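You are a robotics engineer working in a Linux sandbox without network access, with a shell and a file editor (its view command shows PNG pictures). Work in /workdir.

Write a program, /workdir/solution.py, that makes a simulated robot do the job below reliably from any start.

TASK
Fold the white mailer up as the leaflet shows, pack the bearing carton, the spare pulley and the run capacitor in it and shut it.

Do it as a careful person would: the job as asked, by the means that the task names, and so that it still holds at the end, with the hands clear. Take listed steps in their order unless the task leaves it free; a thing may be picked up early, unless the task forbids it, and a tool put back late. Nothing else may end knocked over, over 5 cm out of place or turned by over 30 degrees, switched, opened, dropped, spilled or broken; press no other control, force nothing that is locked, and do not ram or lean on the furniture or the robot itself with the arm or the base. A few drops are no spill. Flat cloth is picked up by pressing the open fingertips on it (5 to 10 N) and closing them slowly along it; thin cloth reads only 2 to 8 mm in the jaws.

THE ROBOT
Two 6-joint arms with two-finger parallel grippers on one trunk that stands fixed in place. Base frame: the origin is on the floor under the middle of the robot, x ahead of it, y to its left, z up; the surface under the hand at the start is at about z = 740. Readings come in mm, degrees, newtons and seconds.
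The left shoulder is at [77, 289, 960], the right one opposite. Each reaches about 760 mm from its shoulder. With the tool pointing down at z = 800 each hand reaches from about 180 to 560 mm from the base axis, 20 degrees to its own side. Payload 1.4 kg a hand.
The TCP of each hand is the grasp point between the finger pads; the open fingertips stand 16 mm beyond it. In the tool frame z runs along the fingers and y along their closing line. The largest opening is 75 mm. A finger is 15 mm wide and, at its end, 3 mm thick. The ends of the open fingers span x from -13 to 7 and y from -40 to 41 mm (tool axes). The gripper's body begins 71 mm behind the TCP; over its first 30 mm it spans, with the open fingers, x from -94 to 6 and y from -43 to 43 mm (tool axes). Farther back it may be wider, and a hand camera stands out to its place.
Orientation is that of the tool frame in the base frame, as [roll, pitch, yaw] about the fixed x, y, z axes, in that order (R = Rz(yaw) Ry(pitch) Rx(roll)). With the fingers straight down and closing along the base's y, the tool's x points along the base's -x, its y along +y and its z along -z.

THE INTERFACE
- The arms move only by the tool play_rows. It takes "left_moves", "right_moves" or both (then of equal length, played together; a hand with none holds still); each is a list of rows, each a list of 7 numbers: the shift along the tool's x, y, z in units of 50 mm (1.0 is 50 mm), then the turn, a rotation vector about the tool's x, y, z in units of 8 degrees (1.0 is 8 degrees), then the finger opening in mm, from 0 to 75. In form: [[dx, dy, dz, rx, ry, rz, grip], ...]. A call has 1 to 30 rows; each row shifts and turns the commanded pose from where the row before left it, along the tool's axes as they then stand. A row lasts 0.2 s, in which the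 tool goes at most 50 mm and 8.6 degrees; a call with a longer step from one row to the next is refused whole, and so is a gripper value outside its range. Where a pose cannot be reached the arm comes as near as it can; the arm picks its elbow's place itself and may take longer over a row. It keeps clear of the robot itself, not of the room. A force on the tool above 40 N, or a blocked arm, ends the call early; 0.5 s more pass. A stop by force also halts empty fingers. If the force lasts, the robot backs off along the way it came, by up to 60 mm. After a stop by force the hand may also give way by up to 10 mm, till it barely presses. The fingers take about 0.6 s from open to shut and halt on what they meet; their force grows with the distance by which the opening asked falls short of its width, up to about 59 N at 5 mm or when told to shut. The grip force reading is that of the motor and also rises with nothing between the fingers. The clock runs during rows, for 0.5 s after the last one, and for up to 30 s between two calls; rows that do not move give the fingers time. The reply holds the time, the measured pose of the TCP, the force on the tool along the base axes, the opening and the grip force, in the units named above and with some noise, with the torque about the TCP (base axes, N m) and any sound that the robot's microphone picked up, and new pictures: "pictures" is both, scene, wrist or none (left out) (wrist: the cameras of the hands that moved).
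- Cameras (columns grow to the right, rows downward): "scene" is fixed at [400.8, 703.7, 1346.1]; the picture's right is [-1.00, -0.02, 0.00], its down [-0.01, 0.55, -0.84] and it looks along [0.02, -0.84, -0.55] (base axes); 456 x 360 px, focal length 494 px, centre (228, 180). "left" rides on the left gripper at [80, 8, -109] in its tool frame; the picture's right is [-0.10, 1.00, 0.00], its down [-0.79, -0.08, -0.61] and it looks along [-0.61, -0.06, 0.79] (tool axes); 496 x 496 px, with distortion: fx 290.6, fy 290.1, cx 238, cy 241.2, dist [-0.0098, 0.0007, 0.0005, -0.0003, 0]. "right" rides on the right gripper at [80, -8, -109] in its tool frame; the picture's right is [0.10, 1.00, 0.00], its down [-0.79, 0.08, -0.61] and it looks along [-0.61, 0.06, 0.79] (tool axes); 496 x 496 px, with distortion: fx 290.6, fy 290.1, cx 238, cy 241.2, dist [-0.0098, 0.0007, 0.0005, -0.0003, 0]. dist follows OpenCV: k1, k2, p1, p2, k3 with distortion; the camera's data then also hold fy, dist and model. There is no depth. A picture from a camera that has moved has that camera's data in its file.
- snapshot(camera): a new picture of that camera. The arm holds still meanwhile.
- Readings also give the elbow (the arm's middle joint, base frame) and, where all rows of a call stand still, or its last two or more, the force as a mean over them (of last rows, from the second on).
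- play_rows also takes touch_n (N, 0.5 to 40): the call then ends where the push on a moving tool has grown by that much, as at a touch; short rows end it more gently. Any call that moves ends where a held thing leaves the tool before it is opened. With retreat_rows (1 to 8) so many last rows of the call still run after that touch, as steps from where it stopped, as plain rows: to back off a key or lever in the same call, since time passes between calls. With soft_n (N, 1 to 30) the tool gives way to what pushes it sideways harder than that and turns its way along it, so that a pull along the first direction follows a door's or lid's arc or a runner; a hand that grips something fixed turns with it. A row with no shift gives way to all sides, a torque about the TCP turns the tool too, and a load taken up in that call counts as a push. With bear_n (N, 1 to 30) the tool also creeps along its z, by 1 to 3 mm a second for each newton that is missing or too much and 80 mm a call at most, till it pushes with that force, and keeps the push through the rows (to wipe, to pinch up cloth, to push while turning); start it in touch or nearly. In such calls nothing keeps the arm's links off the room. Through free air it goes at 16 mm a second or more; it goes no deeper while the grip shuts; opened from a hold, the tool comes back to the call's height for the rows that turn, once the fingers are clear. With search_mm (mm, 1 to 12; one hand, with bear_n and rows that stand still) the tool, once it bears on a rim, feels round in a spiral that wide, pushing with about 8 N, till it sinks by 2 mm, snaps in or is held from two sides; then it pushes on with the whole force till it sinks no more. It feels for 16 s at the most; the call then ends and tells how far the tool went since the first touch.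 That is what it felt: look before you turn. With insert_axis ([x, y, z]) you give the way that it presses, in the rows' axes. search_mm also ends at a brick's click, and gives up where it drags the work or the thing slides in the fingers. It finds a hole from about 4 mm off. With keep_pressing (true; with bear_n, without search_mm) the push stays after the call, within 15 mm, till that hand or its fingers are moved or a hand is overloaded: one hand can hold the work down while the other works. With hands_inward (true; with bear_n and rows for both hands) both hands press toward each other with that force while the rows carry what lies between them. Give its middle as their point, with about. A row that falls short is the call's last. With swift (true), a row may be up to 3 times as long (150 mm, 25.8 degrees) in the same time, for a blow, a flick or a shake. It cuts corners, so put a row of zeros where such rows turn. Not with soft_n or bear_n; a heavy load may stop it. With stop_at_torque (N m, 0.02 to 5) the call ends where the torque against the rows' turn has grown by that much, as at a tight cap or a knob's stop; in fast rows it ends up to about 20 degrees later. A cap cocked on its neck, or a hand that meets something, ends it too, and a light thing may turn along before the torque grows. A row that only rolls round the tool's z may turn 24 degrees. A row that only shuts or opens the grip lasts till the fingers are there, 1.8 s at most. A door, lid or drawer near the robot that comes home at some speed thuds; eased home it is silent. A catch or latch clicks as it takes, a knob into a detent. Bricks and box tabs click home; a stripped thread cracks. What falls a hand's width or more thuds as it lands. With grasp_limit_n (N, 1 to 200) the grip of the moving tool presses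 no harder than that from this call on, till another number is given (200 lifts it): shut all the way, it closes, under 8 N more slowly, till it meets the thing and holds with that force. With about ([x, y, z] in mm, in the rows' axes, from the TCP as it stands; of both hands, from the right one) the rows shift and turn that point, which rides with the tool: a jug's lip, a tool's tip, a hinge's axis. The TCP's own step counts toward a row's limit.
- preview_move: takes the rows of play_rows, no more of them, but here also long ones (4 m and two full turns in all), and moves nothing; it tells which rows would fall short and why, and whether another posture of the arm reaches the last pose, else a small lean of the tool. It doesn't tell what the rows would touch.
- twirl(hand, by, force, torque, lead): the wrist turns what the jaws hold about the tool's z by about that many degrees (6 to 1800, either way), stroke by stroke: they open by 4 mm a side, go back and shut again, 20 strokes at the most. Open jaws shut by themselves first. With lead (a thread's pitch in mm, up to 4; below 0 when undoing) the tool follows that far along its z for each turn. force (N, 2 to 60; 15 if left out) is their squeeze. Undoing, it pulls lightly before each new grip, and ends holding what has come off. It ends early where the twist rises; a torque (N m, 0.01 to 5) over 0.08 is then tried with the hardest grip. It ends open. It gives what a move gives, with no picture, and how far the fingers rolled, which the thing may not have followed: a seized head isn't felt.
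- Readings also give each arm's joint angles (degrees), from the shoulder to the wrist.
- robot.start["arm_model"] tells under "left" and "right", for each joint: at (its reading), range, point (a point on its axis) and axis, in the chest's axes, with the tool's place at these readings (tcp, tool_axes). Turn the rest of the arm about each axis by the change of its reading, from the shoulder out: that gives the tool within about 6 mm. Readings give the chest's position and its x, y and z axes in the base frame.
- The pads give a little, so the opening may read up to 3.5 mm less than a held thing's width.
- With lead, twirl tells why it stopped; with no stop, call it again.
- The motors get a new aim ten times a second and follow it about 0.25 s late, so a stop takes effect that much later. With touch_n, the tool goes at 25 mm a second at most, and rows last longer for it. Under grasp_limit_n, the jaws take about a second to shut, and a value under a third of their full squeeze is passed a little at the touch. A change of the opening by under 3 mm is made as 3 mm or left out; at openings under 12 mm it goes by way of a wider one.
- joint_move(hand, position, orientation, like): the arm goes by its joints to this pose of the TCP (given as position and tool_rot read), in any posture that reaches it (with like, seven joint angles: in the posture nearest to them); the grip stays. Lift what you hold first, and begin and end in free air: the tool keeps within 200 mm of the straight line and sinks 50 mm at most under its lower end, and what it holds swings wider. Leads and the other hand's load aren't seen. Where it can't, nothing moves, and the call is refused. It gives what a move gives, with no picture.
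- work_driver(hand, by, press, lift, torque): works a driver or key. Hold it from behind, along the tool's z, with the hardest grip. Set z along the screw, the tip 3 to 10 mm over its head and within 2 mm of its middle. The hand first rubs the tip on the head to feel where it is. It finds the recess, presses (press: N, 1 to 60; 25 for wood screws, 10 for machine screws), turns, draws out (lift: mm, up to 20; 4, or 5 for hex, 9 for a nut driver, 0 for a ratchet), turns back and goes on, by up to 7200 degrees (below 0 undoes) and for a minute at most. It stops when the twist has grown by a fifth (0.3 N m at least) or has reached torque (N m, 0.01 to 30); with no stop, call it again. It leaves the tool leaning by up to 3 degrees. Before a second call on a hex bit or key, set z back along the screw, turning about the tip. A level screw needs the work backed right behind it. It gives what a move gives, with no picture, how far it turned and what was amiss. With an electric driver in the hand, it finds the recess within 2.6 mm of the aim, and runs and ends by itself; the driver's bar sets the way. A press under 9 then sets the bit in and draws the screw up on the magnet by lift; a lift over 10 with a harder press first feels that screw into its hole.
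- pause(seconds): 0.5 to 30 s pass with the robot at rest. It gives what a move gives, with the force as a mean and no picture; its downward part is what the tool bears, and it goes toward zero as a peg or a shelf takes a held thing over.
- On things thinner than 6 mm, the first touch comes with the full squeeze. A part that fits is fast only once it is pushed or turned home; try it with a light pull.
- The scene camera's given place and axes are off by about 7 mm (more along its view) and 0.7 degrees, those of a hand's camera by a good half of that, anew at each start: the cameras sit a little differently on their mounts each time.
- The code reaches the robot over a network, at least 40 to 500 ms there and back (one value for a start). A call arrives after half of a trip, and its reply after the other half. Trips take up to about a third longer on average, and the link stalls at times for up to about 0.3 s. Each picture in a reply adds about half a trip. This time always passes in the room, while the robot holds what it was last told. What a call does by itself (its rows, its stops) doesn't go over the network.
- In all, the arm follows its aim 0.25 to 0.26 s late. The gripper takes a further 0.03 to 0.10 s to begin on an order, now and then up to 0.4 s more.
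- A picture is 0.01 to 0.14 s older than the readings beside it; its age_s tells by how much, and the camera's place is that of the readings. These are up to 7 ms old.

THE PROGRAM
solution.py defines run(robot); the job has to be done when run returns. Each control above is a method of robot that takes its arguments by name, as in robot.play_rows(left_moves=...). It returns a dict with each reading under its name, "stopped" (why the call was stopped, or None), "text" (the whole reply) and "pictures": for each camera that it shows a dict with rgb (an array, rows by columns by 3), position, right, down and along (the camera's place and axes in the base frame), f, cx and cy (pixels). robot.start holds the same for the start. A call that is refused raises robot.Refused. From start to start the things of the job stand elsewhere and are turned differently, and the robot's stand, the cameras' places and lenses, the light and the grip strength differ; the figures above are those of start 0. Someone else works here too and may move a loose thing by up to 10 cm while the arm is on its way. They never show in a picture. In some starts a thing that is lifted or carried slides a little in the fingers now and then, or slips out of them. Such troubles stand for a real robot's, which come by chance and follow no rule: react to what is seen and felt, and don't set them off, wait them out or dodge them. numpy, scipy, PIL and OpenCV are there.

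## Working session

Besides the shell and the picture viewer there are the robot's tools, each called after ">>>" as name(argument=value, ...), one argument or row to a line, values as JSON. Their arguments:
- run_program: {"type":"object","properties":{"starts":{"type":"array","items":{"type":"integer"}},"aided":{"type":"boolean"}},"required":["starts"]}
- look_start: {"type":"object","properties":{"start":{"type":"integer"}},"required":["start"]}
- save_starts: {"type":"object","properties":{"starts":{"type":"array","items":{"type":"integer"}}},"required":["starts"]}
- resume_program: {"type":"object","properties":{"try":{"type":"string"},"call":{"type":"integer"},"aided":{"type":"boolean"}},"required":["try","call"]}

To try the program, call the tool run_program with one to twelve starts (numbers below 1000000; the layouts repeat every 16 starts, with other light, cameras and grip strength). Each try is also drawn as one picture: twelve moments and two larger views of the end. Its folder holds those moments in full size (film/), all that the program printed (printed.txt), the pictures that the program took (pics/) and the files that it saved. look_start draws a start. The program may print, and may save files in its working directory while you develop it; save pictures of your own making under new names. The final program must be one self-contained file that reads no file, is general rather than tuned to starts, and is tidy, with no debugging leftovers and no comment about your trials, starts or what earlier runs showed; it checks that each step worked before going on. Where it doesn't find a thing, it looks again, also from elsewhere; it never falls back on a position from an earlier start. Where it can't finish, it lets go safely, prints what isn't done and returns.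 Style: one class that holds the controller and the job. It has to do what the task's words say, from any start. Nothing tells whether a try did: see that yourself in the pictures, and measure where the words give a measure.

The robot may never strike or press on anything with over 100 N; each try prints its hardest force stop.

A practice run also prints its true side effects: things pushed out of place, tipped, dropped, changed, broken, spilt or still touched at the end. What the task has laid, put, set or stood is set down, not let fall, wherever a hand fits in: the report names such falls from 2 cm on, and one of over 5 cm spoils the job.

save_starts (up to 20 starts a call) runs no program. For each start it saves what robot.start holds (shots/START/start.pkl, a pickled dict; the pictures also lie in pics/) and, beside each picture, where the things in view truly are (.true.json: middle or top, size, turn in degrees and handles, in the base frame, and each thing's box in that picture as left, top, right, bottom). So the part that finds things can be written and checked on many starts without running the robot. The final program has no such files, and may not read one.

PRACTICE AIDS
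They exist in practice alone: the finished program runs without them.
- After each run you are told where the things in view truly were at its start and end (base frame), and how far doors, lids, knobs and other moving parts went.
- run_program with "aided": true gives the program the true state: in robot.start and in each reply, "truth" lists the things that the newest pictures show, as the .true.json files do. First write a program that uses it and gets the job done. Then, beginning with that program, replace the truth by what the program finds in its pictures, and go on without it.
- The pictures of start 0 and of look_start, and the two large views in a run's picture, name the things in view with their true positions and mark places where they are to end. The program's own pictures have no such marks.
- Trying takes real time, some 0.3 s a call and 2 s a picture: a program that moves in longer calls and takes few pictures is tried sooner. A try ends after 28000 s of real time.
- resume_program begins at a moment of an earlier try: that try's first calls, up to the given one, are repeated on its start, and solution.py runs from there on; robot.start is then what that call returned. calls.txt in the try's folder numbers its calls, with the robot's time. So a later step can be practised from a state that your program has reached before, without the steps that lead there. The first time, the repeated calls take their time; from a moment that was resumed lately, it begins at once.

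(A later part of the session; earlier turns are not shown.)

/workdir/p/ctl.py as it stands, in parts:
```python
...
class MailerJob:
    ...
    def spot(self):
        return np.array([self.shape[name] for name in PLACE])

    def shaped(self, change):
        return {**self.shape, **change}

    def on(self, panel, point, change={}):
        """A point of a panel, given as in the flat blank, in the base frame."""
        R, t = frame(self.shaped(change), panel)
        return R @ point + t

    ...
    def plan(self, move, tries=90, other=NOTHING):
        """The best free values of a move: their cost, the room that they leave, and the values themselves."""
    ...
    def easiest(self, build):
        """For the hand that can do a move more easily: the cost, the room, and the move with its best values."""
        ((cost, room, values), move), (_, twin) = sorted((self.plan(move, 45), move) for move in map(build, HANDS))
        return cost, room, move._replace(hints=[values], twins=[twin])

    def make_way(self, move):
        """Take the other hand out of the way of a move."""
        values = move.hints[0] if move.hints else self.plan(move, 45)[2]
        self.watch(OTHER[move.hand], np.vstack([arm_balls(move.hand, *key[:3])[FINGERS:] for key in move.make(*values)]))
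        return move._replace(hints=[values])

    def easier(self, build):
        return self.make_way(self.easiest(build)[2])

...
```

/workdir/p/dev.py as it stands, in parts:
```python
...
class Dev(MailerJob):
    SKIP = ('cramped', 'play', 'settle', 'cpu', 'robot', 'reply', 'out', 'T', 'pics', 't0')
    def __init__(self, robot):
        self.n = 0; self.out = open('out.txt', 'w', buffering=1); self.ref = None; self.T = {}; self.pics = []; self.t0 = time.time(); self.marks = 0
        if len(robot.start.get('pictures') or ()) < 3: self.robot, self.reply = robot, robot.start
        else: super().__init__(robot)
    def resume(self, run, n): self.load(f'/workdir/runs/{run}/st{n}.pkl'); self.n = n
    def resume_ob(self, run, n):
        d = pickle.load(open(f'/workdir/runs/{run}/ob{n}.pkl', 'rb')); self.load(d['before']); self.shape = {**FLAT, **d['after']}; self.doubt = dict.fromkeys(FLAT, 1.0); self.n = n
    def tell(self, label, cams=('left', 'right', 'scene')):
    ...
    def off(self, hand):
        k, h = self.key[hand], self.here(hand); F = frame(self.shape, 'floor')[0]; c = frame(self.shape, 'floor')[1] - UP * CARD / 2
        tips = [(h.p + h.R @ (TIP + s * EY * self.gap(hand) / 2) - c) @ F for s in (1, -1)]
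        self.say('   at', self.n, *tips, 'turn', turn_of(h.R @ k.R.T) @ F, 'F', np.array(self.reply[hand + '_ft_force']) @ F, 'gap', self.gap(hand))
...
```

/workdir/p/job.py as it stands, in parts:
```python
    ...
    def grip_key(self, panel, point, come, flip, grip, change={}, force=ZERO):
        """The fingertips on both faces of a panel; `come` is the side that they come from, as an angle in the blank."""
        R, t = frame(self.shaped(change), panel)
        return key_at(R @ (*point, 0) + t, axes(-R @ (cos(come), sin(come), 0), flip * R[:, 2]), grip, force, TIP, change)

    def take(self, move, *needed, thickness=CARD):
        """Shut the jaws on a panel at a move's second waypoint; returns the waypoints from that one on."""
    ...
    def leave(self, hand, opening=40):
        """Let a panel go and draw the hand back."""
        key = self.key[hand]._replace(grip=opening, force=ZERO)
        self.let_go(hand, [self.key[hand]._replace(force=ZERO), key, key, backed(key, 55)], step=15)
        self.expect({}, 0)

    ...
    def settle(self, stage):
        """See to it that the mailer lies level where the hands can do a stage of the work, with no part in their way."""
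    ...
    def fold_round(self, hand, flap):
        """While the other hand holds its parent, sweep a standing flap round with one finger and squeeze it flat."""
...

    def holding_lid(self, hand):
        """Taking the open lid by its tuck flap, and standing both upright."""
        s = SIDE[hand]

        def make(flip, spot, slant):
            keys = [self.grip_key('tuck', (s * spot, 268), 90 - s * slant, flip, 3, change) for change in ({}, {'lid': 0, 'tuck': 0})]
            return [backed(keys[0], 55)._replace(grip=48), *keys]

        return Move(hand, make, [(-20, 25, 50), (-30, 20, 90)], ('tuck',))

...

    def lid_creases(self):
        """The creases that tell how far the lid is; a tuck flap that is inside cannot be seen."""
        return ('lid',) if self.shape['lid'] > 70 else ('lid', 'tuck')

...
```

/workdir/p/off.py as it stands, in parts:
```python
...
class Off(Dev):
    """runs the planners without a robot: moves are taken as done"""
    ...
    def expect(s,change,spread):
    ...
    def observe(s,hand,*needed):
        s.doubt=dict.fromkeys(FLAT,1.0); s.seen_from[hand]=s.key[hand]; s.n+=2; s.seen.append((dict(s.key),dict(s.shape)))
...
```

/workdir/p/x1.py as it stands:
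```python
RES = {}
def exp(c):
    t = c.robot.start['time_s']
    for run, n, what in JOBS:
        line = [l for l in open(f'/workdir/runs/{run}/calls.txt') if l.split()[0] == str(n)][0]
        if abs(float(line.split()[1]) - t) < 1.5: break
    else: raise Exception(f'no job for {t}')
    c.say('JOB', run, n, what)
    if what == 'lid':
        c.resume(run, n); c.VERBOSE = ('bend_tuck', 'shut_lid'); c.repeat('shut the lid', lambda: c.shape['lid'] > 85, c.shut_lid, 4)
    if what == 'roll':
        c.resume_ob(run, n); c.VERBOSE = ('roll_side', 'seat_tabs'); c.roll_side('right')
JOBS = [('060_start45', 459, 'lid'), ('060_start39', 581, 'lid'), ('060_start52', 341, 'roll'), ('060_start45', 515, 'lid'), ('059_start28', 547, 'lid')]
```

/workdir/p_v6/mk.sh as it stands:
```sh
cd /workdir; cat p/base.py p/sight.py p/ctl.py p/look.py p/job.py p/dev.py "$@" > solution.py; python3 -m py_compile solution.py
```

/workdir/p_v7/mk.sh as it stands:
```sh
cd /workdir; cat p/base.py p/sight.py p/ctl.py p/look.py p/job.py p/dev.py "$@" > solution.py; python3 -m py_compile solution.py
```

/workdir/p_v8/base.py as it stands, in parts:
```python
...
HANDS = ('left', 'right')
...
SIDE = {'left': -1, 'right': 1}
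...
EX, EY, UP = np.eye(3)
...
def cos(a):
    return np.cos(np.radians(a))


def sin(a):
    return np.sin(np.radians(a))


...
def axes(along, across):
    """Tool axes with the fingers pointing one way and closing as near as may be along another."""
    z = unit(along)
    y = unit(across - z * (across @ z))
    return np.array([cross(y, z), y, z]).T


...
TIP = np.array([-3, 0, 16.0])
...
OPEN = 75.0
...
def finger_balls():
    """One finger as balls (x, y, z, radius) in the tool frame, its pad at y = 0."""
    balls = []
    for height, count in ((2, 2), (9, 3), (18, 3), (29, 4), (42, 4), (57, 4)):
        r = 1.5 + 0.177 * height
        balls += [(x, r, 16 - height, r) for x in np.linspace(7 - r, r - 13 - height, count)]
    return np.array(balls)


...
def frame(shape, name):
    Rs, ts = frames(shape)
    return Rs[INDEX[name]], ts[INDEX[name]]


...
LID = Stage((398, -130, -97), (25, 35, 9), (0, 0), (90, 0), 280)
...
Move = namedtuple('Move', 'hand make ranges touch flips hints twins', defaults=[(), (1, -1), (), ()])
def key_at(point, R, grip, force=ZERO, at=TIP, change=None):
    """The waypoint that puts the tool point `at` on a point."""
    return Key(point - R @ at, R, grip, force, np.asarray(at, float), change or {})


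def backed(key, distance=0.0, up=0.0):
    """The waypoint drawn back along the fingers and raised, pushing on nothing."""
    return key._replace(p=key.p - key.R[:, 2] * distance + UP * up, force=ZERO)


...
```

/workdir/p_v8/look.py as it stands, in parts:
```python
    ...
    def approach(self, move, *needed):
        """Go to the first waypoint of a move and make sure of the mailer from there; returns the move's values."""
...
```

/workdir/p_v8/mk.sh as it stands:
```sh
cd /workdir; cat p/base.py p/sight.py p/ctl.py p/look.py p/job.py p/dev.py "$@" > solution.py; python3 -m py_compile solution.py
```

```bash
cd /workdir && for d in runs/058* runs/059* runs/060*; do echo -n "$(basename $d): "; awk '/shut the lid/{f=1} f&&/^  plan . (tucking|holding_lid)/{printf "%s%s ", $2, substr($3,1,1)} f&&/^== /{print_=1; printf "| "} f&&/^#/{l="0";t="0"; for(i=1;i<=NF;i++){if($i~/^lid=/)l=substr($i,5); if($i~/^tuck=/)t=substr($i,6)}; s=l"/"t; if(s!=last) printf "%s ", s; last=s}' $d/out.txt | cut -c1-150; echo; done 2>/dev/null | grep -v '^$'
```

```text
058_start10: | lh 0/0 | rh | lh 0/36 | rt 12/56 | rt 91/89 
058_start11: 
058_start17: | lh 0/0 | rh | lh 0/37 | rt 11/56 | rt 81/97 | | | | | | | | | | 
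058_start25: | lh 0/0 | rh | lh 0/37 | rt 16/56 | rt 91/88 
058_start3: | lh 0/0 | rh | lh 0/35 | rt 13/58 | rt 91/88 
058_start30: | lh 0/0 | rh | lh 0/36 | rt 13/59 | rt 91/88 
058_start5: | lh 0/0 | rh | lh 0/36 | rt 15/57 | rt 91/88 
058_start6: | lh 0/0 | rh | lh 0/34 | rt 13/56 | rt 91/88 
058_start8: | lh 0/0 | rh | rh 0/34 | lt 0/43 | lt 8/57 | lt 91/89 
059_start11: | lh 0/0 3/-5 | rh 3/-3 3/0 | lh 3/43 | rt 12/57 | rt 91/89 
059_start17: | lh 0/0 | rh | lh 0/36 | rt 12/56 | rt 91/88 
059_start18: 
059_start20: | lh 0/0 | rh | rh 0/35 | lt 13/58 | lt 91/89 
059_start22: 
059_start28: | lh 0/0 | rh | rh 0/36 | lt 20/49 | lt 23/54 | | | | | | | | | | 
059_start31: | lh 0/0 | rh | rh 0/34 | lt 11/57 | lt 91/88 
059_start41: | lh 0/0 | rh | lh 0/35 | rt 0/41 | rt 0/34 | rt 6/50 | rt 10/58 | rt 91/89 
059_start46: | lh 0/0 4/-6 | rh 3/0 4/-4 | 4/0 lh 4/-4 4/43 | rt 14/58 | rt 91/88 
060_start18: 
060_start22: | lh 0/0 | lh | rh | rh | lh 0/35 | rt 6/57 | rt 91/88 
060_start28: | lh 0/0 | rh | rh 0/36 | lt 12/58 | lt 91/88 
060_start37: | lh 0/0 | rh | lh 4/31 | rt 9/57 | rt 91/88 
060_start39: | lh 0/0 | rh | lh 0/35 | rt 18/49 | rt 24/53 | rt 26/55 | rt 53/44 | rt 55/44 | rt | rt | rt | lh 55/46 | lh 55/44 | lh 55/43 | lh 55/44 
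060_start45: | lh 0/0 | rh | lh 0/35 | rt 18/54 | rt 52/48 | rt 54/48 | rt | rt | rt | rt | rt | rt | rt | | lh 53/50 
060_start47: | lh 0/0 | rh | rh 0/34 | lt 14/57 | lt 91/88 
060_start52: 
060_start56: | lh 0/0 | rh | rh 0/34 | lt 6/52 | lt 9/60 | lt 91/89 
060_start57: | lh 0/0 | rh | lh 0/37 | rt 4/44 | rt 16/57 | rt 91/88 
060_start60: | lh 0/0 | rh | rh 0/35 | lt 5/50 | lt 10/61 | lt 91/89 
060_start62: | lh 0/0 | rh | lh 0/34 | rt 13/58 | rt 91/89 
```

```bash
cd /workdir && for d in runs/059_start28 runs/060_start39 runs/060_start45 runs/060_start57 runs/060_start22 runs/060_start60; do echo "$(basename $d): "; awk '/shut the lid/{f=1} f' $d/out.txt | grep -v '^==' | awk '/tucking/{c++} c>=1&&c<=2{if(c==1&&!p){print last;p=1}; print} {if($0~/^#/)last=$0}' | cut -c1-130 | head -8; done
```

```text
059_start28: 
# 565 r 5 [412 139 -85] front=90 back=90 tuck=36 lw=97 rw=92   g[2]
  plan l tucking q7 gap31 1 [ 1. 33.]
# 575 l 5 [412 139 -85] front=90 back=90 tuck=36 lw=97 rw=92   
# 588 l 2 [430 138 -86] front=90 back=91 lid=20 tuck=49 lw=97 rw=92   
  plan l tucking q7 gap38 1 [ 0. 14.]
# 600 l 2 [441 136 -89] front=90 back=91 lid=23 tuck=54 lw=97 rw=92   
  SLIDE 600 [396. 135. -84.]
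TROUBLE 601 shut the lid the right hand has no room
060_start39: 
# 599 l 5 [ 393 -173  -92] front=90 back=90 tuck=35 lw=90 rw=95   g[2]
  plan r tucking q7 gap14 1 [ -1. -20.]
# 603 r 2 [ 393 -173  -92] front=90 back=90 tuck=35 lw=90 rw=95   
# 614 r 2 [ 404 -172  -93] front=90 back=91 lid=18 tuck=49 lw=90 rw=95   
  plan r tucking q8 gap25 1 [0. 0.]
# 628 r 3 [ 419 -171  -94] front=90 back=91 lid=24 tuck=53 lw=90 rw=95   
060_start45: 
# 477 l 5 [ 404 -139  -97] front=90 back=90 tuck=35 lw=90 rw=91   g[2]
  plan r tucking q7 gap33 -1 [  0. -28.]
# 487 r 5 [ 404 -139  -97] front=90 back=90 tuck=35 lw=90 rw=91   
# 499 r 2 [ 404 -139  -97] front=90 back=91 lid=18 tuck=54 lw=90 rw=91   
  plan r tucking q6 gap3 -1 [ 5. -7.]
# 515 r 2 [ 421 -140  -94] front=91 back=92 lid=52 tuck=48 lw=90 rw=91   
060_start57: 
# 747 l 5 [ 416 -151 -104] front=90 back=90 tuck=37 lw=93 rw=91   g[2]
  plan r tucking q7 gap37 -1 [  1. -24.]
# 757 r 5 [ 416 -151 -104] front=90 back=90 tuck=37 lw=93 rw=91   
# 775 r 5 [ 415 -151 -104] front=90 back=90 lid=4 tuck=44 lw=93 rw=91   
  plan r tucking q7 gap17 1 [  2. -14.]
# 784 r 5 [ 415 -151 -104] front=90 back=90 lid=4 tuck=44 lw=93 rw=91   
# 796 r 2 [ 415 -151 -104] front=90 back=91 lid=16 tuck=57 lw=93 rw=91   
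060_start22: 
# 563 l 5 [ 391 -164 -103] front=90 back=90 tuck=35 lw=95 rw=99   g[2]
  plan r tucking q8 gap33 -1 [ -3. -15.]
# 575 r 5 [ 391 -164 -103] front=90 back=90 tuck=35 lw=95 rw=99   
# 593 r 5 [ 391 -164 -103] front=90 back=91 lid=6 tuck=57 lw=95 rw=99   
  plan r tucking q7 gap2 -1 [ 6. -4.]
# 602 r 5 [ 391 -164 -103] front=90 back=91 lid=6 tuck=57 lw=95 rw=99   
# 618 r 2 [ 374 -161 -104] front=89 back=91 lid=91 tuck=88 lw=95 rw=99   
DONE
060_start60: 
# 645 r 5 [400 136 -83] front=90 back=90 tuck=35 lw=92 rw=90   g[2]
  plan l tucking q7 gap17 -1 [ 0. 18.]
# 656 l 5 [400 136 -83] front=90 back=90 tuck=35 lw=92 rw=90   
# 674 l 5 [399 136 -83] front=90 back=91 lid=5 tuck=50 lw=92 rw=90   
  plan l tucking q7 gap16 -1 [ 6. 12.]
# 677 l 2 [399 136 -83] front=90 back=91 lid=5 tuck=50 lw=92 rw=90   
# 694 l 5 [399 136 -83] front=90 back=91 lid=10 tuck=61 lw=92 rw=90   
```

```bash
cd /workdir && sed -i 's/(29, 4), (42, 4), (57, 4)):/(29, 4), (42, 4), (57, 4), (74, 4)):/' p/base.py && cat > w/t30.py <<'E'
exec(open('/workdir/p/off.py').read())
for run in ('060_start45','060_start39','060_start28','060_start57','060_start22','060_start60'):
    ns=[int(l.split()[1]) for l in open(f'/workdir/runs/{run}/out.txt') if l.startswith('==') and 'shut the lid' in l]
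    c=Off(f'/workdir/runs/{run}/st{ns[0]}.pkl',True); c.shape.update({'left wing':92,'right wing':92,'lid':0,'tuck':0})
    print(run,c.spot().round())
    for bend in (90,100,110,120,130):
        out=[]
        for hand in HANDS:
            s=SIDE[hand]
            def make(flip,spot,slant,far,back):
                keys=[c.grip_key('tuck',(s*spot,237+far),90-s*slant,flip,3,{'lid':a,'tuck':b}) for a,b in np.linspace((0,0),(back,bend),6)]
                return [backed(keys[0],55)._replace(grip=48),*keys]
            b=c.plan(Move(hand,make,[(-20,35,62),(-30,40,90),(24,31,40),(-12,-3,5)],('tuck',)),200)
            out.append(f'{hand[0]} room {b[1]:.0f} {b[2][0]} {np.round(b[2][1:])}')
        print('  ',bend,*out)
E
python3 w/t30.py
```

```text
060_start45 [ 392. -132.  -97.]
   90 l room 7 -1 [19. 50. 31. -4.] r room 7 1 [ 33.  38.  32. -11.]
   100 l room 7 -1 [ 15.  51.  34. -10.] r room 2 -1 [ 62.  60.  40. -12.]
   110 l room 2 -1 [58. 89. 40. -8.] r room -9 -1 [ 53.  70.  24. -12.]
   120 l room 2 -1 [ 58.  89.  38. -11.] r room -21 -1 [ 40.  73.  27. -12.]
   130 l room 2 -1 [ 59.  88.  36. -12.] r room -25 1 [ -4.  84.  24. -12.]
060_start39 [ 382. -173.  -93.]
   90 l room 7 -1 [18. 51. 31. -4.] r room 6 1 [  1.  48.  29. -11.]
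   100 l room 5 -1 [ 62.  49.  40. -12.] r room -1 -1 [ 58.  48.  27. -12.]
   110 l room 6 -1 [-12.  55.  32. -12.] r room -17 -1 [ 49.  60.  24. -12.]
   120 l room -1 -1 [-20.  62.  40. -12.] r room -31 -1 [ 18.  64.  24. -12.]
   130 l room 1 -1 [ 59.  88.  34. -11.] r room -36 -1 [-15.  74.  28. -12.]
060_start28 [397. 137. -85.]
   90 l room 7 -1 [ 24.  43.  31. -10.] r room 7 1 [19. 49. 31. -3.]
   100 l room 1 1 [ 62.  57.  36. -12.] r room 5 1 [ 62.  63.  40. -12.]
   110 l room -8 1 [ 59.  67.  24. -12.] r room 2 1 [58. 88. 38. -8.]
   120 l room -19 1 [ 39.  72.  24. -12.] r room 2 1 [ 58.  88.  38. -12.]
   130 l room -11 1 [-10.  84.  24. -12.] r room 2 1 [ 58.  89.  39. -12.]
060_start57 [ 406. -141. -105.]
   90 l room 6 -1 [-7. 67. 36. -3.] r room 6 1 [ 32.  26.  31. -10.]
   100 l room 4 -1 [59. 80. 40. -7.] r room 4 -1 [ 62.  72.  40. -12.]
   110 l room 2 -1 [59. 86. 28. -4.] r room -3 -1 [ 57.  81.  34. -12.]
   120 l room 2 -1 [59. 87. 38. -5.] r room -4 1 [ -5.  90.  24. -12.]
   130 l room 2 -1 [ 59.  88.  40. -11.] r room -5 1 [ -5.  90.  24. -12.]
060_start22 [ 408. -169. -105.]
   90 l room 7 -1 [60. 75. 35. -5.] r room 7 1 [ 26.  20.  31. -10.]
   100 l room 4 -1 [59. 79. 40. -3.] r room 2 -1 [ 62.  72.  40. -12.]
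   110 l room 2 -1 [58. 88. 40. -5.] r room -10 -1 [ 56.  79.  24. -12.]
   120 l room 2 -1 [59. 88. 38. -3.] r room -19 1 [ -6.  87.  36. -12.]
   130 l room 2 -1 [ 59.  88.  34. -11.] r room -15 -1 [ 13.  85.  34. -12.]
060_start60 [397. 137. -84.]
   90 l room 7 -1 [ 24.  44.  31. -10.] r room 7 1 [18. 51. 31. -3.]
   100 l room 1 1 [ 62.  57.  35. -12.] r room 7 1 [16. 51. 33. -8.]
   110 l room -9 1 [ 60.  66.  24. -12.] r room 5 1 [-17.  55.  30. -12.]
   120 l room -20 1 [ 40.  71.  26. -12.] r room 2 1 [58. 89. 39. -8.]
   130 l room -29 1 [ 23.  74.  32. -12.] r room 2 1 [ 59.  88.  31. -12.]
```

```bash
cd /workdir && python3 - <<'E'
s=open('p/job.py').read()
a=s.index('    def holding_lid'); b=s.index('    def lid_creases')
new='''    def holding_lid(self, hand, bend=0):
        """Taking the upright lid by its tuck flap, and bending that forward by an angle."""
        s = SIDE[hand]

        def make(flip, spot, slant, back):
            now = self.shape['lid'], self.shape['tuck']
            keys = [self.grip_key('tuck', (s * spot, 268), 90 - s * slant, flip, 3, {'lid': a, 'tuck': b})
                    for a, b in (np.linspace(now, (back, bend), 6) if bend else [now, (0, 0)])]
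            return [backed(keys[0], 55)._replace(grip=48), *keys]

        return Move(hand, make, [(-20, 25, 50), (-30, 20, 90), (-8, 0, 10)], ('tuck',))

    def fork_key(self, flip, spot, nod, lid, tuck, far, push, pinch=False):
        """The front finger on the tuck flap, so far from its crease; the rear finger behind the lid, or pinching it."""
        floor, change = frame(self.shape, 'floor')[0], {'lid': lid, 'tuck': tuck}
        on_tuck = self.on('tuck', (spot, 237 + far, -1.5), change)
        line = (self.on('lid', (spot, 201, -1.5), change) - on_tuck) @ floor
        lean, grip = (np.degrees(np.arctan2(line[2], line[1])), np.linalg.norm(line)) if pinch else (0, OPEN)
        tool = axes(floor @ (sin(nod), sin(lean) * cos(nod), -cos(lean) * cos(nod)), floor @ (0, cos(lean), sin(lean)) * flip)
        force = -UP if pinch else frame(self.shaped(change), 'tuck')[0][:, 2]
        return key_at(on_tuck, tool, grip, force * push, TIP - (8 * np.clip(nod / 10, -1, 1) * flip, flip * grip / 2, 0), change)

    def tucking(self, hand, shut):
        """Pushing the tuck flap down with a fingertip; to shut, also pinching it to the lid, steering it in and pressing.

        The lid stays nearly upright during the push; else the mailer would slide away.
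        """
        def make(flip, spot, nod):
            lid, tuck = self.shape['lid'], self.shape['tuck']
            upright = self.fork_key(flip, spot, nod, lid, tuck, 35, 0)
            press = [key_at(self.on('lid', (spot, 203, -1.5), {'lid': a}), upright.R, OPEN, -UP * push, upright.at * (1, -1, 1),
                            {'lid': a, 'tuck': 180 - a}) for a, push in ((73, 3), (90, 5), (90, 12))]
            if lid > 70:
                return [backed(press[0], 0, 30), *press, backed(press[-1], 0, 80)]
            give_way = max(self.LEAN - lid, 4)
            keys = [self.fork_key(flip, spot, nod, lid + give_way * a, tuck + (110 - tuck) * b, 35 if shut else far, push)
                    for a, b, far, push in ((0, 0, 49, 0.5), (0.5, 0.25, 50, 1.5), (0.85, 0.5, 49, 2.5), (1, 0.75, 46, 3), (1, 1, 43, 3))]
            if not shut:
                return [backed(keys[0], 0, 30), *keys, *keys[-2:0:-1], backed(keys[0], 0, 30)]
            keys += [self.fork_key(flip, spot, nod, a, b, 35, 3, True)
                     for a, b in ((max(lid + give_way + 4, 26), 113), (46, 115), (59, 116), (70, 112))]
            return [backed(keys[0], 0, 30), *keys, *press, backed(press[-1], 0, 80)]

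        return Move(hand, make, [(-35, 0, 35), (-45, 0, 45)], ('tuck', 'lid'))

    LEAN = 16

    def shut_lid(self):
        """Fold the wings in, bend the tuck flap, and bring the lid down with the flap inside the front wall."""
        if self.shape['lid'] < 10:
            self.settle(LID)
        for side in HANDS[::-1]:
            if self.shape[f'{side} wing'] < 86 and self.shape['lid'] < 45:
                return self.fold_round(side, f'{side} wing')
        shut = self.shape['tuck'] > 53
        _, room, move = self.easiest(lambda hand: self.tucking(hand, shut))
        if self.shape['lid'] <= 70 and (self.shape['tuck'] < 30 or (room < 0 and self.shape['lid'] >= 10)):
            move = self.easier(lambda hand: self.holding_lid(hand, 90))
            keys = self.take(move, 'lid', 'tuck')
            self.move(move.hand, keys[1:], hold=2)
            self.move(move.hand, [key for key in keys[::-1] if key.change['tuck'] >= 35])
            self.expect(self.key[move.hand].change, 12)
            self.leave(move.hand)
        else:
            keys = move.make(*self.approach(self.make_way(move), *self.lid_creases()))
            self.expect({'lid': 80, 'tuck': 90} if shut else {'lid': self.shape['lid'] + 3, 'tuck': self.shape['tuck'] + 10}, 30 if shut else 12)
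            for key in keys[1:]:
                self.move(move.hand, [key], hold=1, grasp_limit_n=200)
        self.observe(move.hand, *self.lid_creases())

'''
s=s[:a]+new+s[b:]
open('p/job.py','w').write(s)
s=open('p/off.py').read()
E
diff p_v8/off.py p/off.py; cp p_v8/off.py p/off.py; sed -i "s/c.VERBOSE = ('bend_tuck', 'shut_lid')/c.LEAN = 25; c.VERBOSE = ('shut_lid',)/" p/x1.py; sed -i "s/c.shut_lid, 4)/c.shut_lid, 2)/" p/x1.py; sh p/mk.sh p/x1.py
```

```text
47c47,48
<         if name=='shut_lid': change={k:(91 if v==80 else v) if k=='lid' else v if v==90 else 56 if s.shape['tuck']>30 else 40 for k,v in change.items()}
---
>         if name=='shut_lid': change['lid']=91
>         if name=='bend_tuck': change['tuck']=0.59*(2*change['tuck']-10)-8.3
```

>>> resume_program(
  try="060_start45",
  call=459,
  aided=true,
)

```text
start 45: the program ran to its end; ended at 1227 s after 64 calls; force stops 0; side effects: none; picture: runs/065_start45/film.png
truly, at the start (base frame, mm): white mailer middle [397.0, -221.0, 741.0], turned -166.0 degrees; bearing carton middle [508.0, 82.0, 749.0], turned 50.0 degrees; white mailer inside top [398.0, -225.0, 743.0], turned -166.0 degrees; spare pulley middle [631.0, 51.0, 749.0], turned 122.0 degrees; run capacitor middle [579.0, 144.0, 750.0], turned -42.0 degrees; white mailer right outer wall middle [275.0, -250.0, 741.0], turned to -0.0 degrees (shut 90.0, open 0.0); white mailer right front ear middle [263.0, -161.0, 741.0], turned to -0.0 degrees (shut 90.0, open 0.0); white mailer front wall middle [376.0, -133.0, 741.0], turned to 0.0 degrees (shut 90.0, open 0.0); white mailer right wall top middle [241.0, -258.0, 741.0], turned to 0.0 degrees (shut 90.0, open 0.0); white mailer right back ear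 middle [305.0, -335.0, 741.0], turned to 0.0 degrees (shut 90.0, open 0.0); white mailer back wall middle [418.0, -309.0, 741.0], turned to -0.0 degrees (shut 90.0, open 0.0); white mailer right inner wall middle [208.0, -266.0, 741.0], turned to 0.0 degrees (shut 90.0, open 0.0); white mailer left outer wall middle [518.0, -191.0, 741.0], turned to -0.0 degrees (shut 90.0, open 0.0); white mailer left front ear middle [489.0, -107.0, 741.0], turned to -0.0 degrees (shut 90.0, open 0.0); white mailer right lid wing middle [337.0, -421.0, 741.0], turned to 0.0 degrees (shut 90.0, open 0.0); white mailer lid middle [439.0, -395.0, 741.0], turned to -0.0 degrees (shut 90.0, open 0.0)
truly, at the end (base frame, mm): white mailer middle [422.0, -144.0, 741.0], turned -95.0 degrees; bearing carton middle [406.0, -101.0, 752.0], turned 88.0 degrees; white mailer inside top [426.0, -144.0, 743.0], turned -95.0 degrees; spare pulley middle [436.0, -163.0, 752.0], turned 28.0 degrees; run capacitor middle [395.0, -174.0, 758.0], turned -93.0 degrees; white mailer tuck flap middle [410.0, -143.0, 921.0], turned to 48.0 degrees (shut 90.0, open 0.0); white mailer lid middle [458.0, -147.0, 858.0], turned to 20.7 degrees (shut 90.0, open 0.0); white mailer right lid wing middle [428.0, -226.0, 850.0], turned to 91.3 degrees (shut 90.0, open 0.0); white mailer left lid wing middle [444.0, -64.0, 850.0], turned to 90.4 degrees (shut 90.0, open 0.0); white mailer right wall top middle [413.0, -234.0, 804.0], turned to 93.2 degrees (shut 90.0, open 0.0); white mailer back wall middle [480.0, -149.0, 773.0], turned to 91.2 degrees (shut 90.0, open 0.0); white mailer left wall top middle [430.0, -54.0, 804.0], turned to 90.5 degrees (shut 90.0, open 0.0); white mailer right inner wall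 middle [414.0, -230.0, 773.0], turned to 86.2 degrees (shut 90.0, open 0.0); white mailer right outer wall middle [413.0, -237.0, 773.0], turned to 89.6 degrees (shut 90.0, open 0.0); white mailer front wall middle [363.0, -138.0, 773.0], turned to 89.5 degrees (shut 90.0, open 0.0); white mailer left outer wall middle [430.0, -51.0, 773.0], turned to 89.6 degrees (shut 90.0, open 0.0)
truly, parts that move: white mailer right outer wall turns from 90 (shut) to 0 (open) degrees: -0 at the start, -0 to 89.6 on the way, 89.6 at the end; white mailer right front ear turns from 90 (shut) to 0 (open) degrees: -0 at the start, -0 to 89.5 on the way, 89.5 at the end; white mailer front wall turns from 90 (shut) to 0 (open) degrees: 0 at the start, 0 to 89.5 on the way, 89.5 at the end; white mailer right wall top turns from 90 (shut) to 0 (open) degrees: 0 at the start, 0 to 93.2 on the way, 93.2 at the end; white mailer right back ear turns from 90 (shut) to 0 (open) degrees: 0 at the start, 0 to 0 on the way, 0 at the end; white mailer back wall turns from 90 (shut) to 0 (open) degrees: -0 at the start, -0 to 91.2 on the way, 91.2 at the end; white mailer right inner wall turns from 90 (shut) to 0 (open) degrees: 0 at the start, 0 to 86.2 on the way, 86.2 at the end; white mailer left outer wall turns from 90 (shut) to 0 (open) degrees: -0 at the start, -0 to 89.6 on the way, 89.6 at the end
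```

```bash
cd /workdir && cat runs/065*/out.txt | cut -c1-200 | sed "s/{'lo.*//" | head -60
```

```text
JOB 060_start45 459 lid
== 459 shut the lid (0s)
  plan l holding_lid q7 gap12 -1 [21. 50. -2.]
# 463 l 2 [ 397 -135  -97] front=90 back=90 lw=90 rw=91   
  T 469 shut_lid:2078 [ 407 -140  -98] front=90 back=90 lid=4 tuck=84 
   at 469 [-20.   31.6 180.1] [-20.   31.5 178. ] turn [-1.2  0.  -0.6] F [-0.1 -0.5  0.8] gap 2.1
  T 472 shut_lid:2079 [ 405 -139  -97] front=90 back=90 tuck=33 
   at 472 [-21.5  43.9 205. ] [-21.5  42.2 203.8] turn [0.1 0.1 0.3] F [-0.4 -1.1  0.2] gap 2.1
# 481 l 5 [ 405 -139  -97] front=90 back=90 tuck=34 lw=90 rw=91   g[2]
== 481 shut the lid (66s)
  plan r tucking q7 gap35 -1 [ -0. -29.]
# 492 r 5 [ 405 -139  -97] front=90 back=90 tuck=34 lw=90 rw=91   
  T 497 shut_lid:2086 [ 405 -139  -97] front=90 back=90 lid=3 tuck=45 
   at 497 [  5.5  25.9 212.1] [  4.4 100.9 210.2] turn [-1.5 -0.4  0.8] F [-0.   0.1  1.5] gap 75.0
  T 500 shut_lid:2086 [ 405 -139  -96] front=90 back=91 lid=17 tuck=58 
   at 500 [  5.9 -11.4 189.4] [  5.   63.5 188.1] turn [-0.9  0.2  0.7] F [-0.7  1.5  1.9] gap 75.0
  T 503 shut_lid:2086 [ 405 -139  -96] front=90 back=91 lid=31 tuck=70 
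   at 503 [  6.7 -37.  161.8] [  5.7  37.9 158.7] turn [-2.4 -0.1  0.7] F [-1.   0.1  3.5] gap 75.0
  T 506 shut_lid:2086 [ 405 -139  -96] front=90 back=91 lid=36 tuck=84 
   at 506 [  7.9 -40.5 145.9] [  7.4  34.4 141.9] turn [-3.1 -0.1  0.4] F [-0.7 -2.5  4.3] gap 75.0
  T 509 shut_lid:2086 [ 423 -138  -95] front=90 back=91 lid=41 tuck=90 
   at 509 [  6.  -26.  135.4] [  5.3  49.  132.8] turn [-2.   0.2  0.5] F [ 0.3 -1.7  1.5] gap 75.0
  T 512 shut_lid:2086 [ 423 -138  -95] front=90 back=91 lid=41 tuck=77 
   at 512 [  5.6 -31.6 140.7] [  4.8  43.4 138.9] turn [-1.4  0.3  0.6] F [ 0.2 -0.5  1.8] gap 75.0
  T 515 shut_lid:2086 [ 423 -138  -95] front=90 back=91 lid=37 tuck=59 
   at 515 [  5.7 -32.9 158.2] [  4.6  42.1 156.4] turn [-1.4 -0.2  0.8] F [-0.3 -0.   1.5] gap 75.0
  T 518 shut_lid:2086 [ 423 -138  -95] front=90 back=91 lid=24 tuck=51 
   at 518 [  6.8 -18.  186.8] [  5.5  56.9 184. ] turn [-2.2 -0.8  1. ] F [ 1.2 -1.  -0.6] gap 75.0
  T 521 shut_lid:2086 [ 423 -138  -95] front=90 back=91 lid=21 tuck=48 
   at 521 [  5.  26. 242.] [  3.8 101.  240.7] turn [-1.  -0.2  0.9] F [-0.4 -1.2  0. ] gap 75.0
# 523 r 2 [ 423 -138  -95] front=90 back=91 lid=21 tuck=48 lw=90 rw=91   
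STUCK could not shut the lid: it does not stay
END 523 146s, in calls 112s
```

```bash
cd /workdir && sed -i "s/c.LEAN = 25/c.LEAN = 12/; s/c.shut_lid, 2)/c.shut_lid, 4)/" p/x1.py; sh p/mk.sh p/x1.py
```

```text
(no output)
```

>>> resume_program(
  try="060_start45",
  call=459,
  aided=true,
)

```text
start 45: the program ran to its end; ended at 1267 s after 106 calls; force stops 0; side effects: none; picture: runs/066_start45/film.png
truly, at the start (base frame, mm): white mailer middle [397.0, -221.0, 741.0], turned -166.0 degrees; bearing carton middle [508.0, 82.0, 749.0], turned 50.0 degrees; white mailer inside top [398.0, -225.0, 743.0], turned -166.0 degrees; spare pulley middle [631.0, 51.0, 749.0], turned 122.0 degrees; run capacitor middle [579.0, 144.0, 750.0], turned -42.0 degrees; white mailer right outer wall middle [275.0, -250.0, 741.0], turned to -0.0 degrees (shut 90.0, open 0.0); white mailer right front ear middle [263.0, -161.0, 741.0], turned to -0.0 degrees (shut 90.0, open 0.0); white mailer front wall middle [376.0, -133.0, 741.0], turned to 0.0 degrees (shut 90.0, open 0.0); white mailer right wall top middle [241.0, -258.0, 741.0], turned to 0.0 degrees (shut 90.0, open 0.0); white mailer right back ear middle [305.0, -335.0, 741.0], turned to 0.0 degrees (shut 90.0, open 0.0); white mailer back wall middle [418.0, -309.0, 741.0], turned to -0.0 degrees (shut 90.0, open 0.0); white mailer right inner wall middle [208.0, -266.0, 741.0], turned to 0.0 degrees (shut 90.0, open 0.0); white mailer left outer wall middle [518.0, -191.0, 741.0], turned to -0.0 degrees (shut 90.0, open 0.0); white mailer left front ear middle [489.0, -107.0, 741.0], turned to -0.0 degrees (shut 90.0, open 0.0); white mailer right lid wing middle [337.0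, -421.0, 741.0], turned to 0.0 degrees (shut 90.0, open 0.0); white mailer lid middle [439.0, -395.0, 741.0], turned to -0.0 degrees (shut 90.0, open 0.0)
truly, at the end (base frame, mm): white mailer middle [390.0, -145.0, 741.0], turned -98.0 degrees; white mailer lid middle [390.0, -145.0, 802.0], turned to 90.8 degrees (shut 90.0, open 0.0); white mailer front wall middle [331.0, -137.0, 773.0], turned to 89.2 degrees (shut 90.0, open 0.0); white mailer tuck flap middle [334.0, -137.0, 772.0], turned to 88.8 degrees (shut 90.0, open 0.0); white mailer right wall top middle [377.0, -234.0, 804.0], turned to 93.0 degrees (shut 90.0, open 0.0); white mailer right lid wing middle [378.0, -226.0, 779.0], turned to 91.3 degrees (shut 90.0, open 0.0); white mailer left wall top middle [402.0, -56.0, 805.0], turned to 90.3 degrees (shut 90.0, open 0.0); white mailer right inner wall middle [377.0, -231.0, 773.0], turned to 86.3 degrees (shut 90.0, open 0.0); white mailer right outer wall middle [376.0, -238.0, 773.0], turned to 89.6 degrees (shut 90.0, open 0.0); white mailer left lid wing middle [401.0, -64.0, 779.0], turned to 90.3 degrees (shut 90.0, open 0.0); white mailer back wall middle [447.0, -153.0, 773.0], turned to 91.2 degrees (shut 90.0, open 0.0); white mailer left inner wall middle [402.0, -60.0, 773.0], turned to 89.0 degrees (shut 90.0, open 0.0); white mailer left outer wall middle [403.0, -52.0, 773.0], turned to 89.6 degrees (shut 90.0, open 0.0); leaflet middle [662.0, -463.0, 883.0], turned -134.0 degrees
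truly, parts that move: white mailer right outer wall turns from 90 (shut) to 0 (open) degrees: -0 at the start, -0 to 89.6 on the way, 89.6 at the end; white mailer right front ear turns from 90 (shut) to 0 (open) degrees: -0 at the start, -0 to 89.5 on the way, 89.5 at the end; white mailer front wall turns from 90 (shut) to 0 (open) degrees: 0 at the start, 0 to 89.6 on the way, 89.2 at the end; white mailer right wall top turns from 90 (shut) to 0 (open) degrees: 0 at the start, 0 to 93.2 on the way, 93 at the end; white mailer right back ear turns from 90 (shut) to 0 (open) degrees: 0 at the start, 0 to 0 on the way, 0 at the end; white mailer back wall turns from 90 (shut) to 0 (open) degrees: -0 at the start, -0 to 91.2 on the way, 91.2 at the end; white mailer right inner wall turns from 90 (shut) to 0 (open) degrees: 0 at the start, 0 to 86.3 on the way, 86.3 at the end; white mailer left outer wall turns from 90 (shut) to 0 (open) degrees: -0 at the start, -0 to 89.6 on the way, 89.6 at the end
```

```bash
cd /workdir && cat > w/v.sh <<'E'
cat $1/out.txt | sed "s/{'lo.*//; s/front=.. back=.. //; s/shut_lid:[0-9]* //" | awk '/^  T/{printf "%s", $0; next} /^   at/{sub(/at [0-9]+/,""); sub(/turn \[[^]]*\]/,""); print; next} {print}' | tr -s ' ' | cut -c1-170
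E
sh w/v.sh runs/066* | tail -n +7 | head -50
```

```text
# 481 l 5 [ 404 -138 -97] tuck=34 lw=90 rw=91 g[2]
== 481 shut the lid (74s)
 plan r tucking q7 gap37 -1 [ -1. -29.]
# 491 r 5 [ 404 -138 -97] tuck=34 lw=90 rw=91 
 T 495 [ 404 -138 -97] lid=4 tuck=47 [ 4.1 24.2 210.8] [ 2.9 99.1 208.5] F [-0.3 0.8 -0.2] gap 75.0
 T 498 [ 404 -138 -97] lid=11 tuck=59 [ 4.6 0.4 196.5] [ 3.6 75.3 194.5] F [-0.5 1. 1. ] gap 75.0
 T 501 [ 404 -138 -97] lid=16 tuck=77 [ 5. -13.2 178.9] [ 4.2 61.8 176.4] F [-0. 0.1 3.2] gap 75.0
 T 504 [ 404 -139 -97] lid=19 tuck=95 [ 5.4 -13.9 164.9] [ 5. 61. 162.3] F [ 0.4 -0.2 3.9] gap 75.0
 T 507 [ 404 -139 -97] lid=19 tuck=119 [ 5.8 -6.9 152.8] [ 5.4 68.1 150.9] F [ 0.8 -1.5 4.8] gap 75.0
 T 510 [ 404 -138 -97] lid=12 tuck=110 [ 6.8 -11.8 156.2] [ 5.8 63.1 154.1] F [-0.4 0.8 1.4] gap 75.0
 T 513 [ 404 -138 -97] lid=11 tuck=91 [ 6.2 -16.1 172.8] [ 5.1 58.8 169.3] F [-0.2 -1. 1.4] gap 75.0
 T 516 [ 404 -138 -97] lid=7 tuck=72 [ 5.4 -5.8 194.4] [ 4.4 69.1 191. ] F [-0.2 -0.1 0.5] gap 75.0
 T 519 [ 405 -138 -97] lid=7 tuck=62 [ 3.9 25.9 242.2] [ 2.9 100.9 240.8] F [-0.4 1.3 0.3] gap 75.0
# 521 r 2 [ 405 -138 -97] lid=7 tuck=62 lw=90 rw=91 
== 521 shut the lid (151s)
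 plan r tucking q7 gap3 -1 [ 2. -14.]
 T 525 [ 405 -138 -97] lid=7 tuck=79 [ 10. 4.4 185.5] [ 9.3 79.3 183.2] F [-1.2 0.7 2.2] gap 75.0
 T 528 [ 404 -138 -97] lid=11 tuck=88 [ 9.7 -2.9 175.4] [ 8.7 72. 172.6] F [ 0.3 -0.2 2.4] gap 75.0
 T 531 [ 404 -139 -97] lid=13 tuck=100 [ 10.3 -4. 166.9] [ 9.3 71. 164.4] F [-0.3 0.7 2.8] gap 75.0
 T 534 [ 404 -139 -97] lid=13 tuck=109 [ 10.3 -1.9 160.7] [ 9.6 73.1 158.9] F [ 0.6 -1.6 3.5] gap 75.0
 T 537 [ 405 -139 -97] lid=14 tuck=117 [ 10.1 0.7 156.1] [ 9. 75.7 154.7] F [-1.2 -0.4 4.4] gap 75.0
 T 540 [ 404 -138 -97] lid=17 tuck=128 [ 10.8 -7.4 139.6] [ 10.1 34.3 134.9] F [-1.3 2.4 4.6] gap 42.0
TXT 541 stopped in row 3 (right hand): the held thing left the tool; the commanded pose is now the measured one
 T 545 [ 400 -137 -98] lid=31 tuck=137 [ 9.5 -23.9 112.8] [ 9.4 14.5 123.5] F [0.1 1.8 3.5] gap 39.9
 T 548 [ 400 -136 -98] lid=46 tuck=136 {'ro': 0, 'front': 0, 'back': 0} [ 9.4 -34.6 92.6] [ 9.4 0.7 111.8] F [ 1. -0.6 3.6] gap 40.1
 T 551 [ 400 -136 -98] lid=61 tuck=134 {'ro': 0, 'front': 0, 'back': 0} [ 9.4 -41.7 72.3] [ 9.8 -8.8 97.1] F [0.3 1.5 3.9] gap 41.2
 T 554 [ 398 -136 -98] lid=66 tuck=104 [ 9.1 -81.3 87.7] [ 9. -6.4 91.7] F [0.3 0.2 2.5] gap 75.0
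 T 557 [ 398 -136 -98] lid=91 tuck=88 [ 9.2 -87. 63.4] [ 9.2 -12.1 66.7] F [0.1 0.7 4.2] gap 75.0
 T 560 [ 398 -136 -98] lid=91 tuck=88 [ 10.3 -87.7 62.4] [ 10.2 -12.8 65.7] F [ 0.3 0.1 13.7] gap 75.0
 T 563 [ 391 -139 -98] lid=91 tuck=89 [ 10.5 -98.2 141.5] [ 10.4 -23.2 141. ] F [ 0.8 -0.7 0.6] gap 75.0
# 565 r 2 [ 391 -139 -98] lid=91 tuck=89 lw=90 rw=91 
END 565 205s, in calls 154s
```

```bash
cd /workdir && python3 - <<'E'
s=open('p/job.py').read()
s=s.replace("give_way = max(self.LEAN - lid, 4)","give_way = max(12 - lid, 4)").replace("    LEAN = 16\n\n","")
s=s.replace("(46, 115), (59, 116), (70, 112))]","(46, 115), (61, 116), (75, 112))]").replace("((73, 3), (90, 5), (90, 12))","((76, 3), (90, 5), (90, 12))")
open('p/job.py','w').write(s)
s=open('p/x1.py').read()
s=s.replace("c.LEAN = 12; ","bias(c, BIAS); ")
s+='''
BIAS = (0, -8, -4)
def bias(c, d):
    old = c.tucking
    def tucking(hand, shut):
        m = old(hand, shut); F = frame(c.shape, 'floor')[0]
        def make(*v): return [k._replace(p=k.p + F @ d) for k in m.make(*v)]
        return m._replace(make=make)
    c.tucking = tucking
'''
open('p/x1.py','w').write(s)
E
sh p/mk.sh p/x1.py
```

```text
(no output)
```

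>>> resume_program(
  try="060_start45",
  call=459,
  aided=true,
)

```text
start 45: the program crashed; ended at 1101 s after 0 calls; force stops 0; side effects: none; picture: runs/067_start45/film.png
truly, at the start (base frame, mm): white mailer middle [397.0, -221.0, 741.0], turned -166.0 degrees; bearing carton middle [508.0, 82.0, 749.0], turned 50.0 degrees; white mailer inside top [398.0, -225.0, 743.0], turned -166.0 degrees; spare pulley middle [631.0, 51.0, 749.0], turned 122.0 degrees; run capacitor middle [579.0, 144.0, 750.0], turned -42.0 degrees; white mailer right outer wall middle [275.0, -250.0, 741.0], turned to -0.0 degrees (shut 90.0, open 0.0); white mailer right front ear middle [263.0, -161.0, 741.0], turned to -0.0 degrees (shut 90.0, open 0.0); white mailer front wall middle [376.0, -133.0, 741.0], turned to 0.0 degrees (shut 90.0, open 0.0); white mailer right wall top middle [241.0, -258.0, 741.0], turned to 0.0 degrees (shut 90.0, open 0.0); white mailer right back ear middle [305.0, -335.0, 741.0], turned to 0.0 degrees (shut 90.0, open 0.0); white mailer back wall middle [418.0, -309.0, 741.0], turned to -0.0 degrees (shut 90.0, open 0.0); white mailer right inner wall middle [208.0, -266.0, 741.0], turned to 0.0 degrees (shut 90.0, open 0.0); white mailer left outer wall middle [518.0, -191.0, 741.0], turned to -0.0 degrees (shut 90.0, open 0.0); white mailer left front ear middle [489.0, -107.0, 741.0], turned to -0.0 degrees (shut 90.0, open 0.0); white mailer right lid wing middle [337.0, -421.0, 741.0], turned to 0.0 degrees (shut 90.0, open 0.0); white mailer lid middle [439.0, -395.0, 741.0], turned to -0.0 degrees (shut 90.0, open 0.0)
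truly, at the end (base frame, mm): white mailer middle [395.0, -141.0, 741.0], turned -97.0 degrees; bearing carton middle [383.0, -97.0, 752.0], turned 87.0 degrees; white mailer inside top [399.0, -141.0, 743.0], turned -97.0 degrees; spare pulley middle [413.0, -160.0, 752.0], turned 27.0 degrees; run capacitor middle [373.0, -171.0, 763.0], turned -95.0 degrees; white mailer tuck flap middle [453.0, -148.0, 947.0], turned to -0.3 degrees (shut 90.0, open 0.0); white mailer lid middle [454.0, -148.0, 862.0], turned to 0.5 degrees (shut 90.0, open 0.0); white mailer right lid wing middle [421.0, -226.0, 862.0], turned to 91.3 degrees (shut 90.0, open 0.0); white mailer left lid wing middle [440.0, -64.0, 862.0], turned to 90.5 degrees (shut 90.0, open 0.0); white mailer right wall top middle [385.0, -230.0, 804.0], turned to 93.2 degrees (shut 90.0, open 0.0); white mailer back wall middle [454.0, -148.0, 773.0], turned to 89.9 degrees (shut 90.0, open 0.0); white mailer right inner wall middle [385.0, -227.0, 773.0], turned to 86.2 degrees (shut 90.0, open 0.0); white mailer right outer wall middle [384.0, -234.0, 773.0], turned to 89.6 degrees (shut 90.0, open 0.0); white mailer left wall top middle [406.0, -51.0, 804.0], turned to 90.5 degrees (shut 90.0, open 0.0); white mailer front wall middle [337.0, -134.0, 773.0], turned to 89.5 degrees (shut 90.0, open 0.0); white mailer left back ear middle [439.0, -55.0, 772.0], turned to 89.5 degrees (shut 90.0, open 0.0)
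truly, parts that move: white mailer right outer wall turns from 90 (shut) to 0 (open) degrees: -0 at the start, -0 to 89.6 on the way, 89.6 at the end; white mailer right front ear turns from 90 (shut) to 0 (open) degrees: -0 at the start, -0 to -0 on the way, -0 at the end; white mailer front wall turns from 90 (shut) to 0 (open) degrees: 0 at the start, 0 to 89.5 on the way, 89.5 at the end; white mailer right wall top turns from 90 (shut) to 0 (open) degrees: 0 at the start, 0 to 93.2 on the way, 93.2 at the end; white mailer right back ear turns from 90 (shut) to 0 (open) degrees: 0 at the start, 0 to 0 on the way, 0 at the end; white mailer back wall turns from 90 (shut) to 0 (open) degrees: -0 at the start, -0 to 89.9 on the way, 89.9 at the end; white mailer right inner wall turns from 90 (shut) to 0 (open) degrees: 0 at the start, 0 to 86.2 on the way, 86.2 at the end; white mailer left outer wall turns from 90 (shut) to 0 (open) degrees: -0 at the start, -0 to -0 on the way, -0 at the end
Traceback (most recent call last):
  File "solution.py", line 2283, in run
    c.keep(); c.say('END', c.n, f'{time.time()-c.t0:.0f}s, in calls {c.cpu:.0f}s')
    ~~~~~~^^
  File "solution.py", line 2197, in keep
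    def keep(self): pickle.dump(self.state(), open(f'st{self.n}.pkl', 'wb'))
                    ~~~~~~~~~~~^^^^^^^^^^^^^^^^^^^^^^^^^^^^^^^^^^^^^^^^^^^^^
AttributeError: Can't get local object 'bias.<locals>.tucking'
```

```bash
cd /workdir && sh w/v.sh runs/067* | tail -n +7 | head -50; sed -i 's/^BIAS = .*/BIAS = (0, 8, 4)/' p/x1.py; sh p/mk.sh p/x1.py
```

```text
 step()
 ~~~~^^
 File "solution.py", line 2249, in marked
 self.keep(); self.say(f'== {self.n} {what} ({time.time()-self.t0:.0f}s)'); step()
 ~~~~~~~~~^^
 File "solution.py", line 2197, in keep
 def keep(self): pickle.dump(self.state(), open(f'st{self.n}.pkl', 'wb'))
 ~~~~~~~~~~~^^^^^^^^^^^^^^^^^^^^^^^^^^^^^^^^^^^^^^^^^^^^^
AttributeError: Can't get local object 'bias.<locals>.tucking'
```

```bash
cd /workdir && sed -i "s/SKIP = ('cramped',/SKIP = ('tucking', 'cramped',/" p/dev.py; sed -i 's/^BIAS = .*/BIAS = (0, -8, -4)/' p/x1.py; sh p/mk.sh p/x1.py
```

```text
(no output)
```

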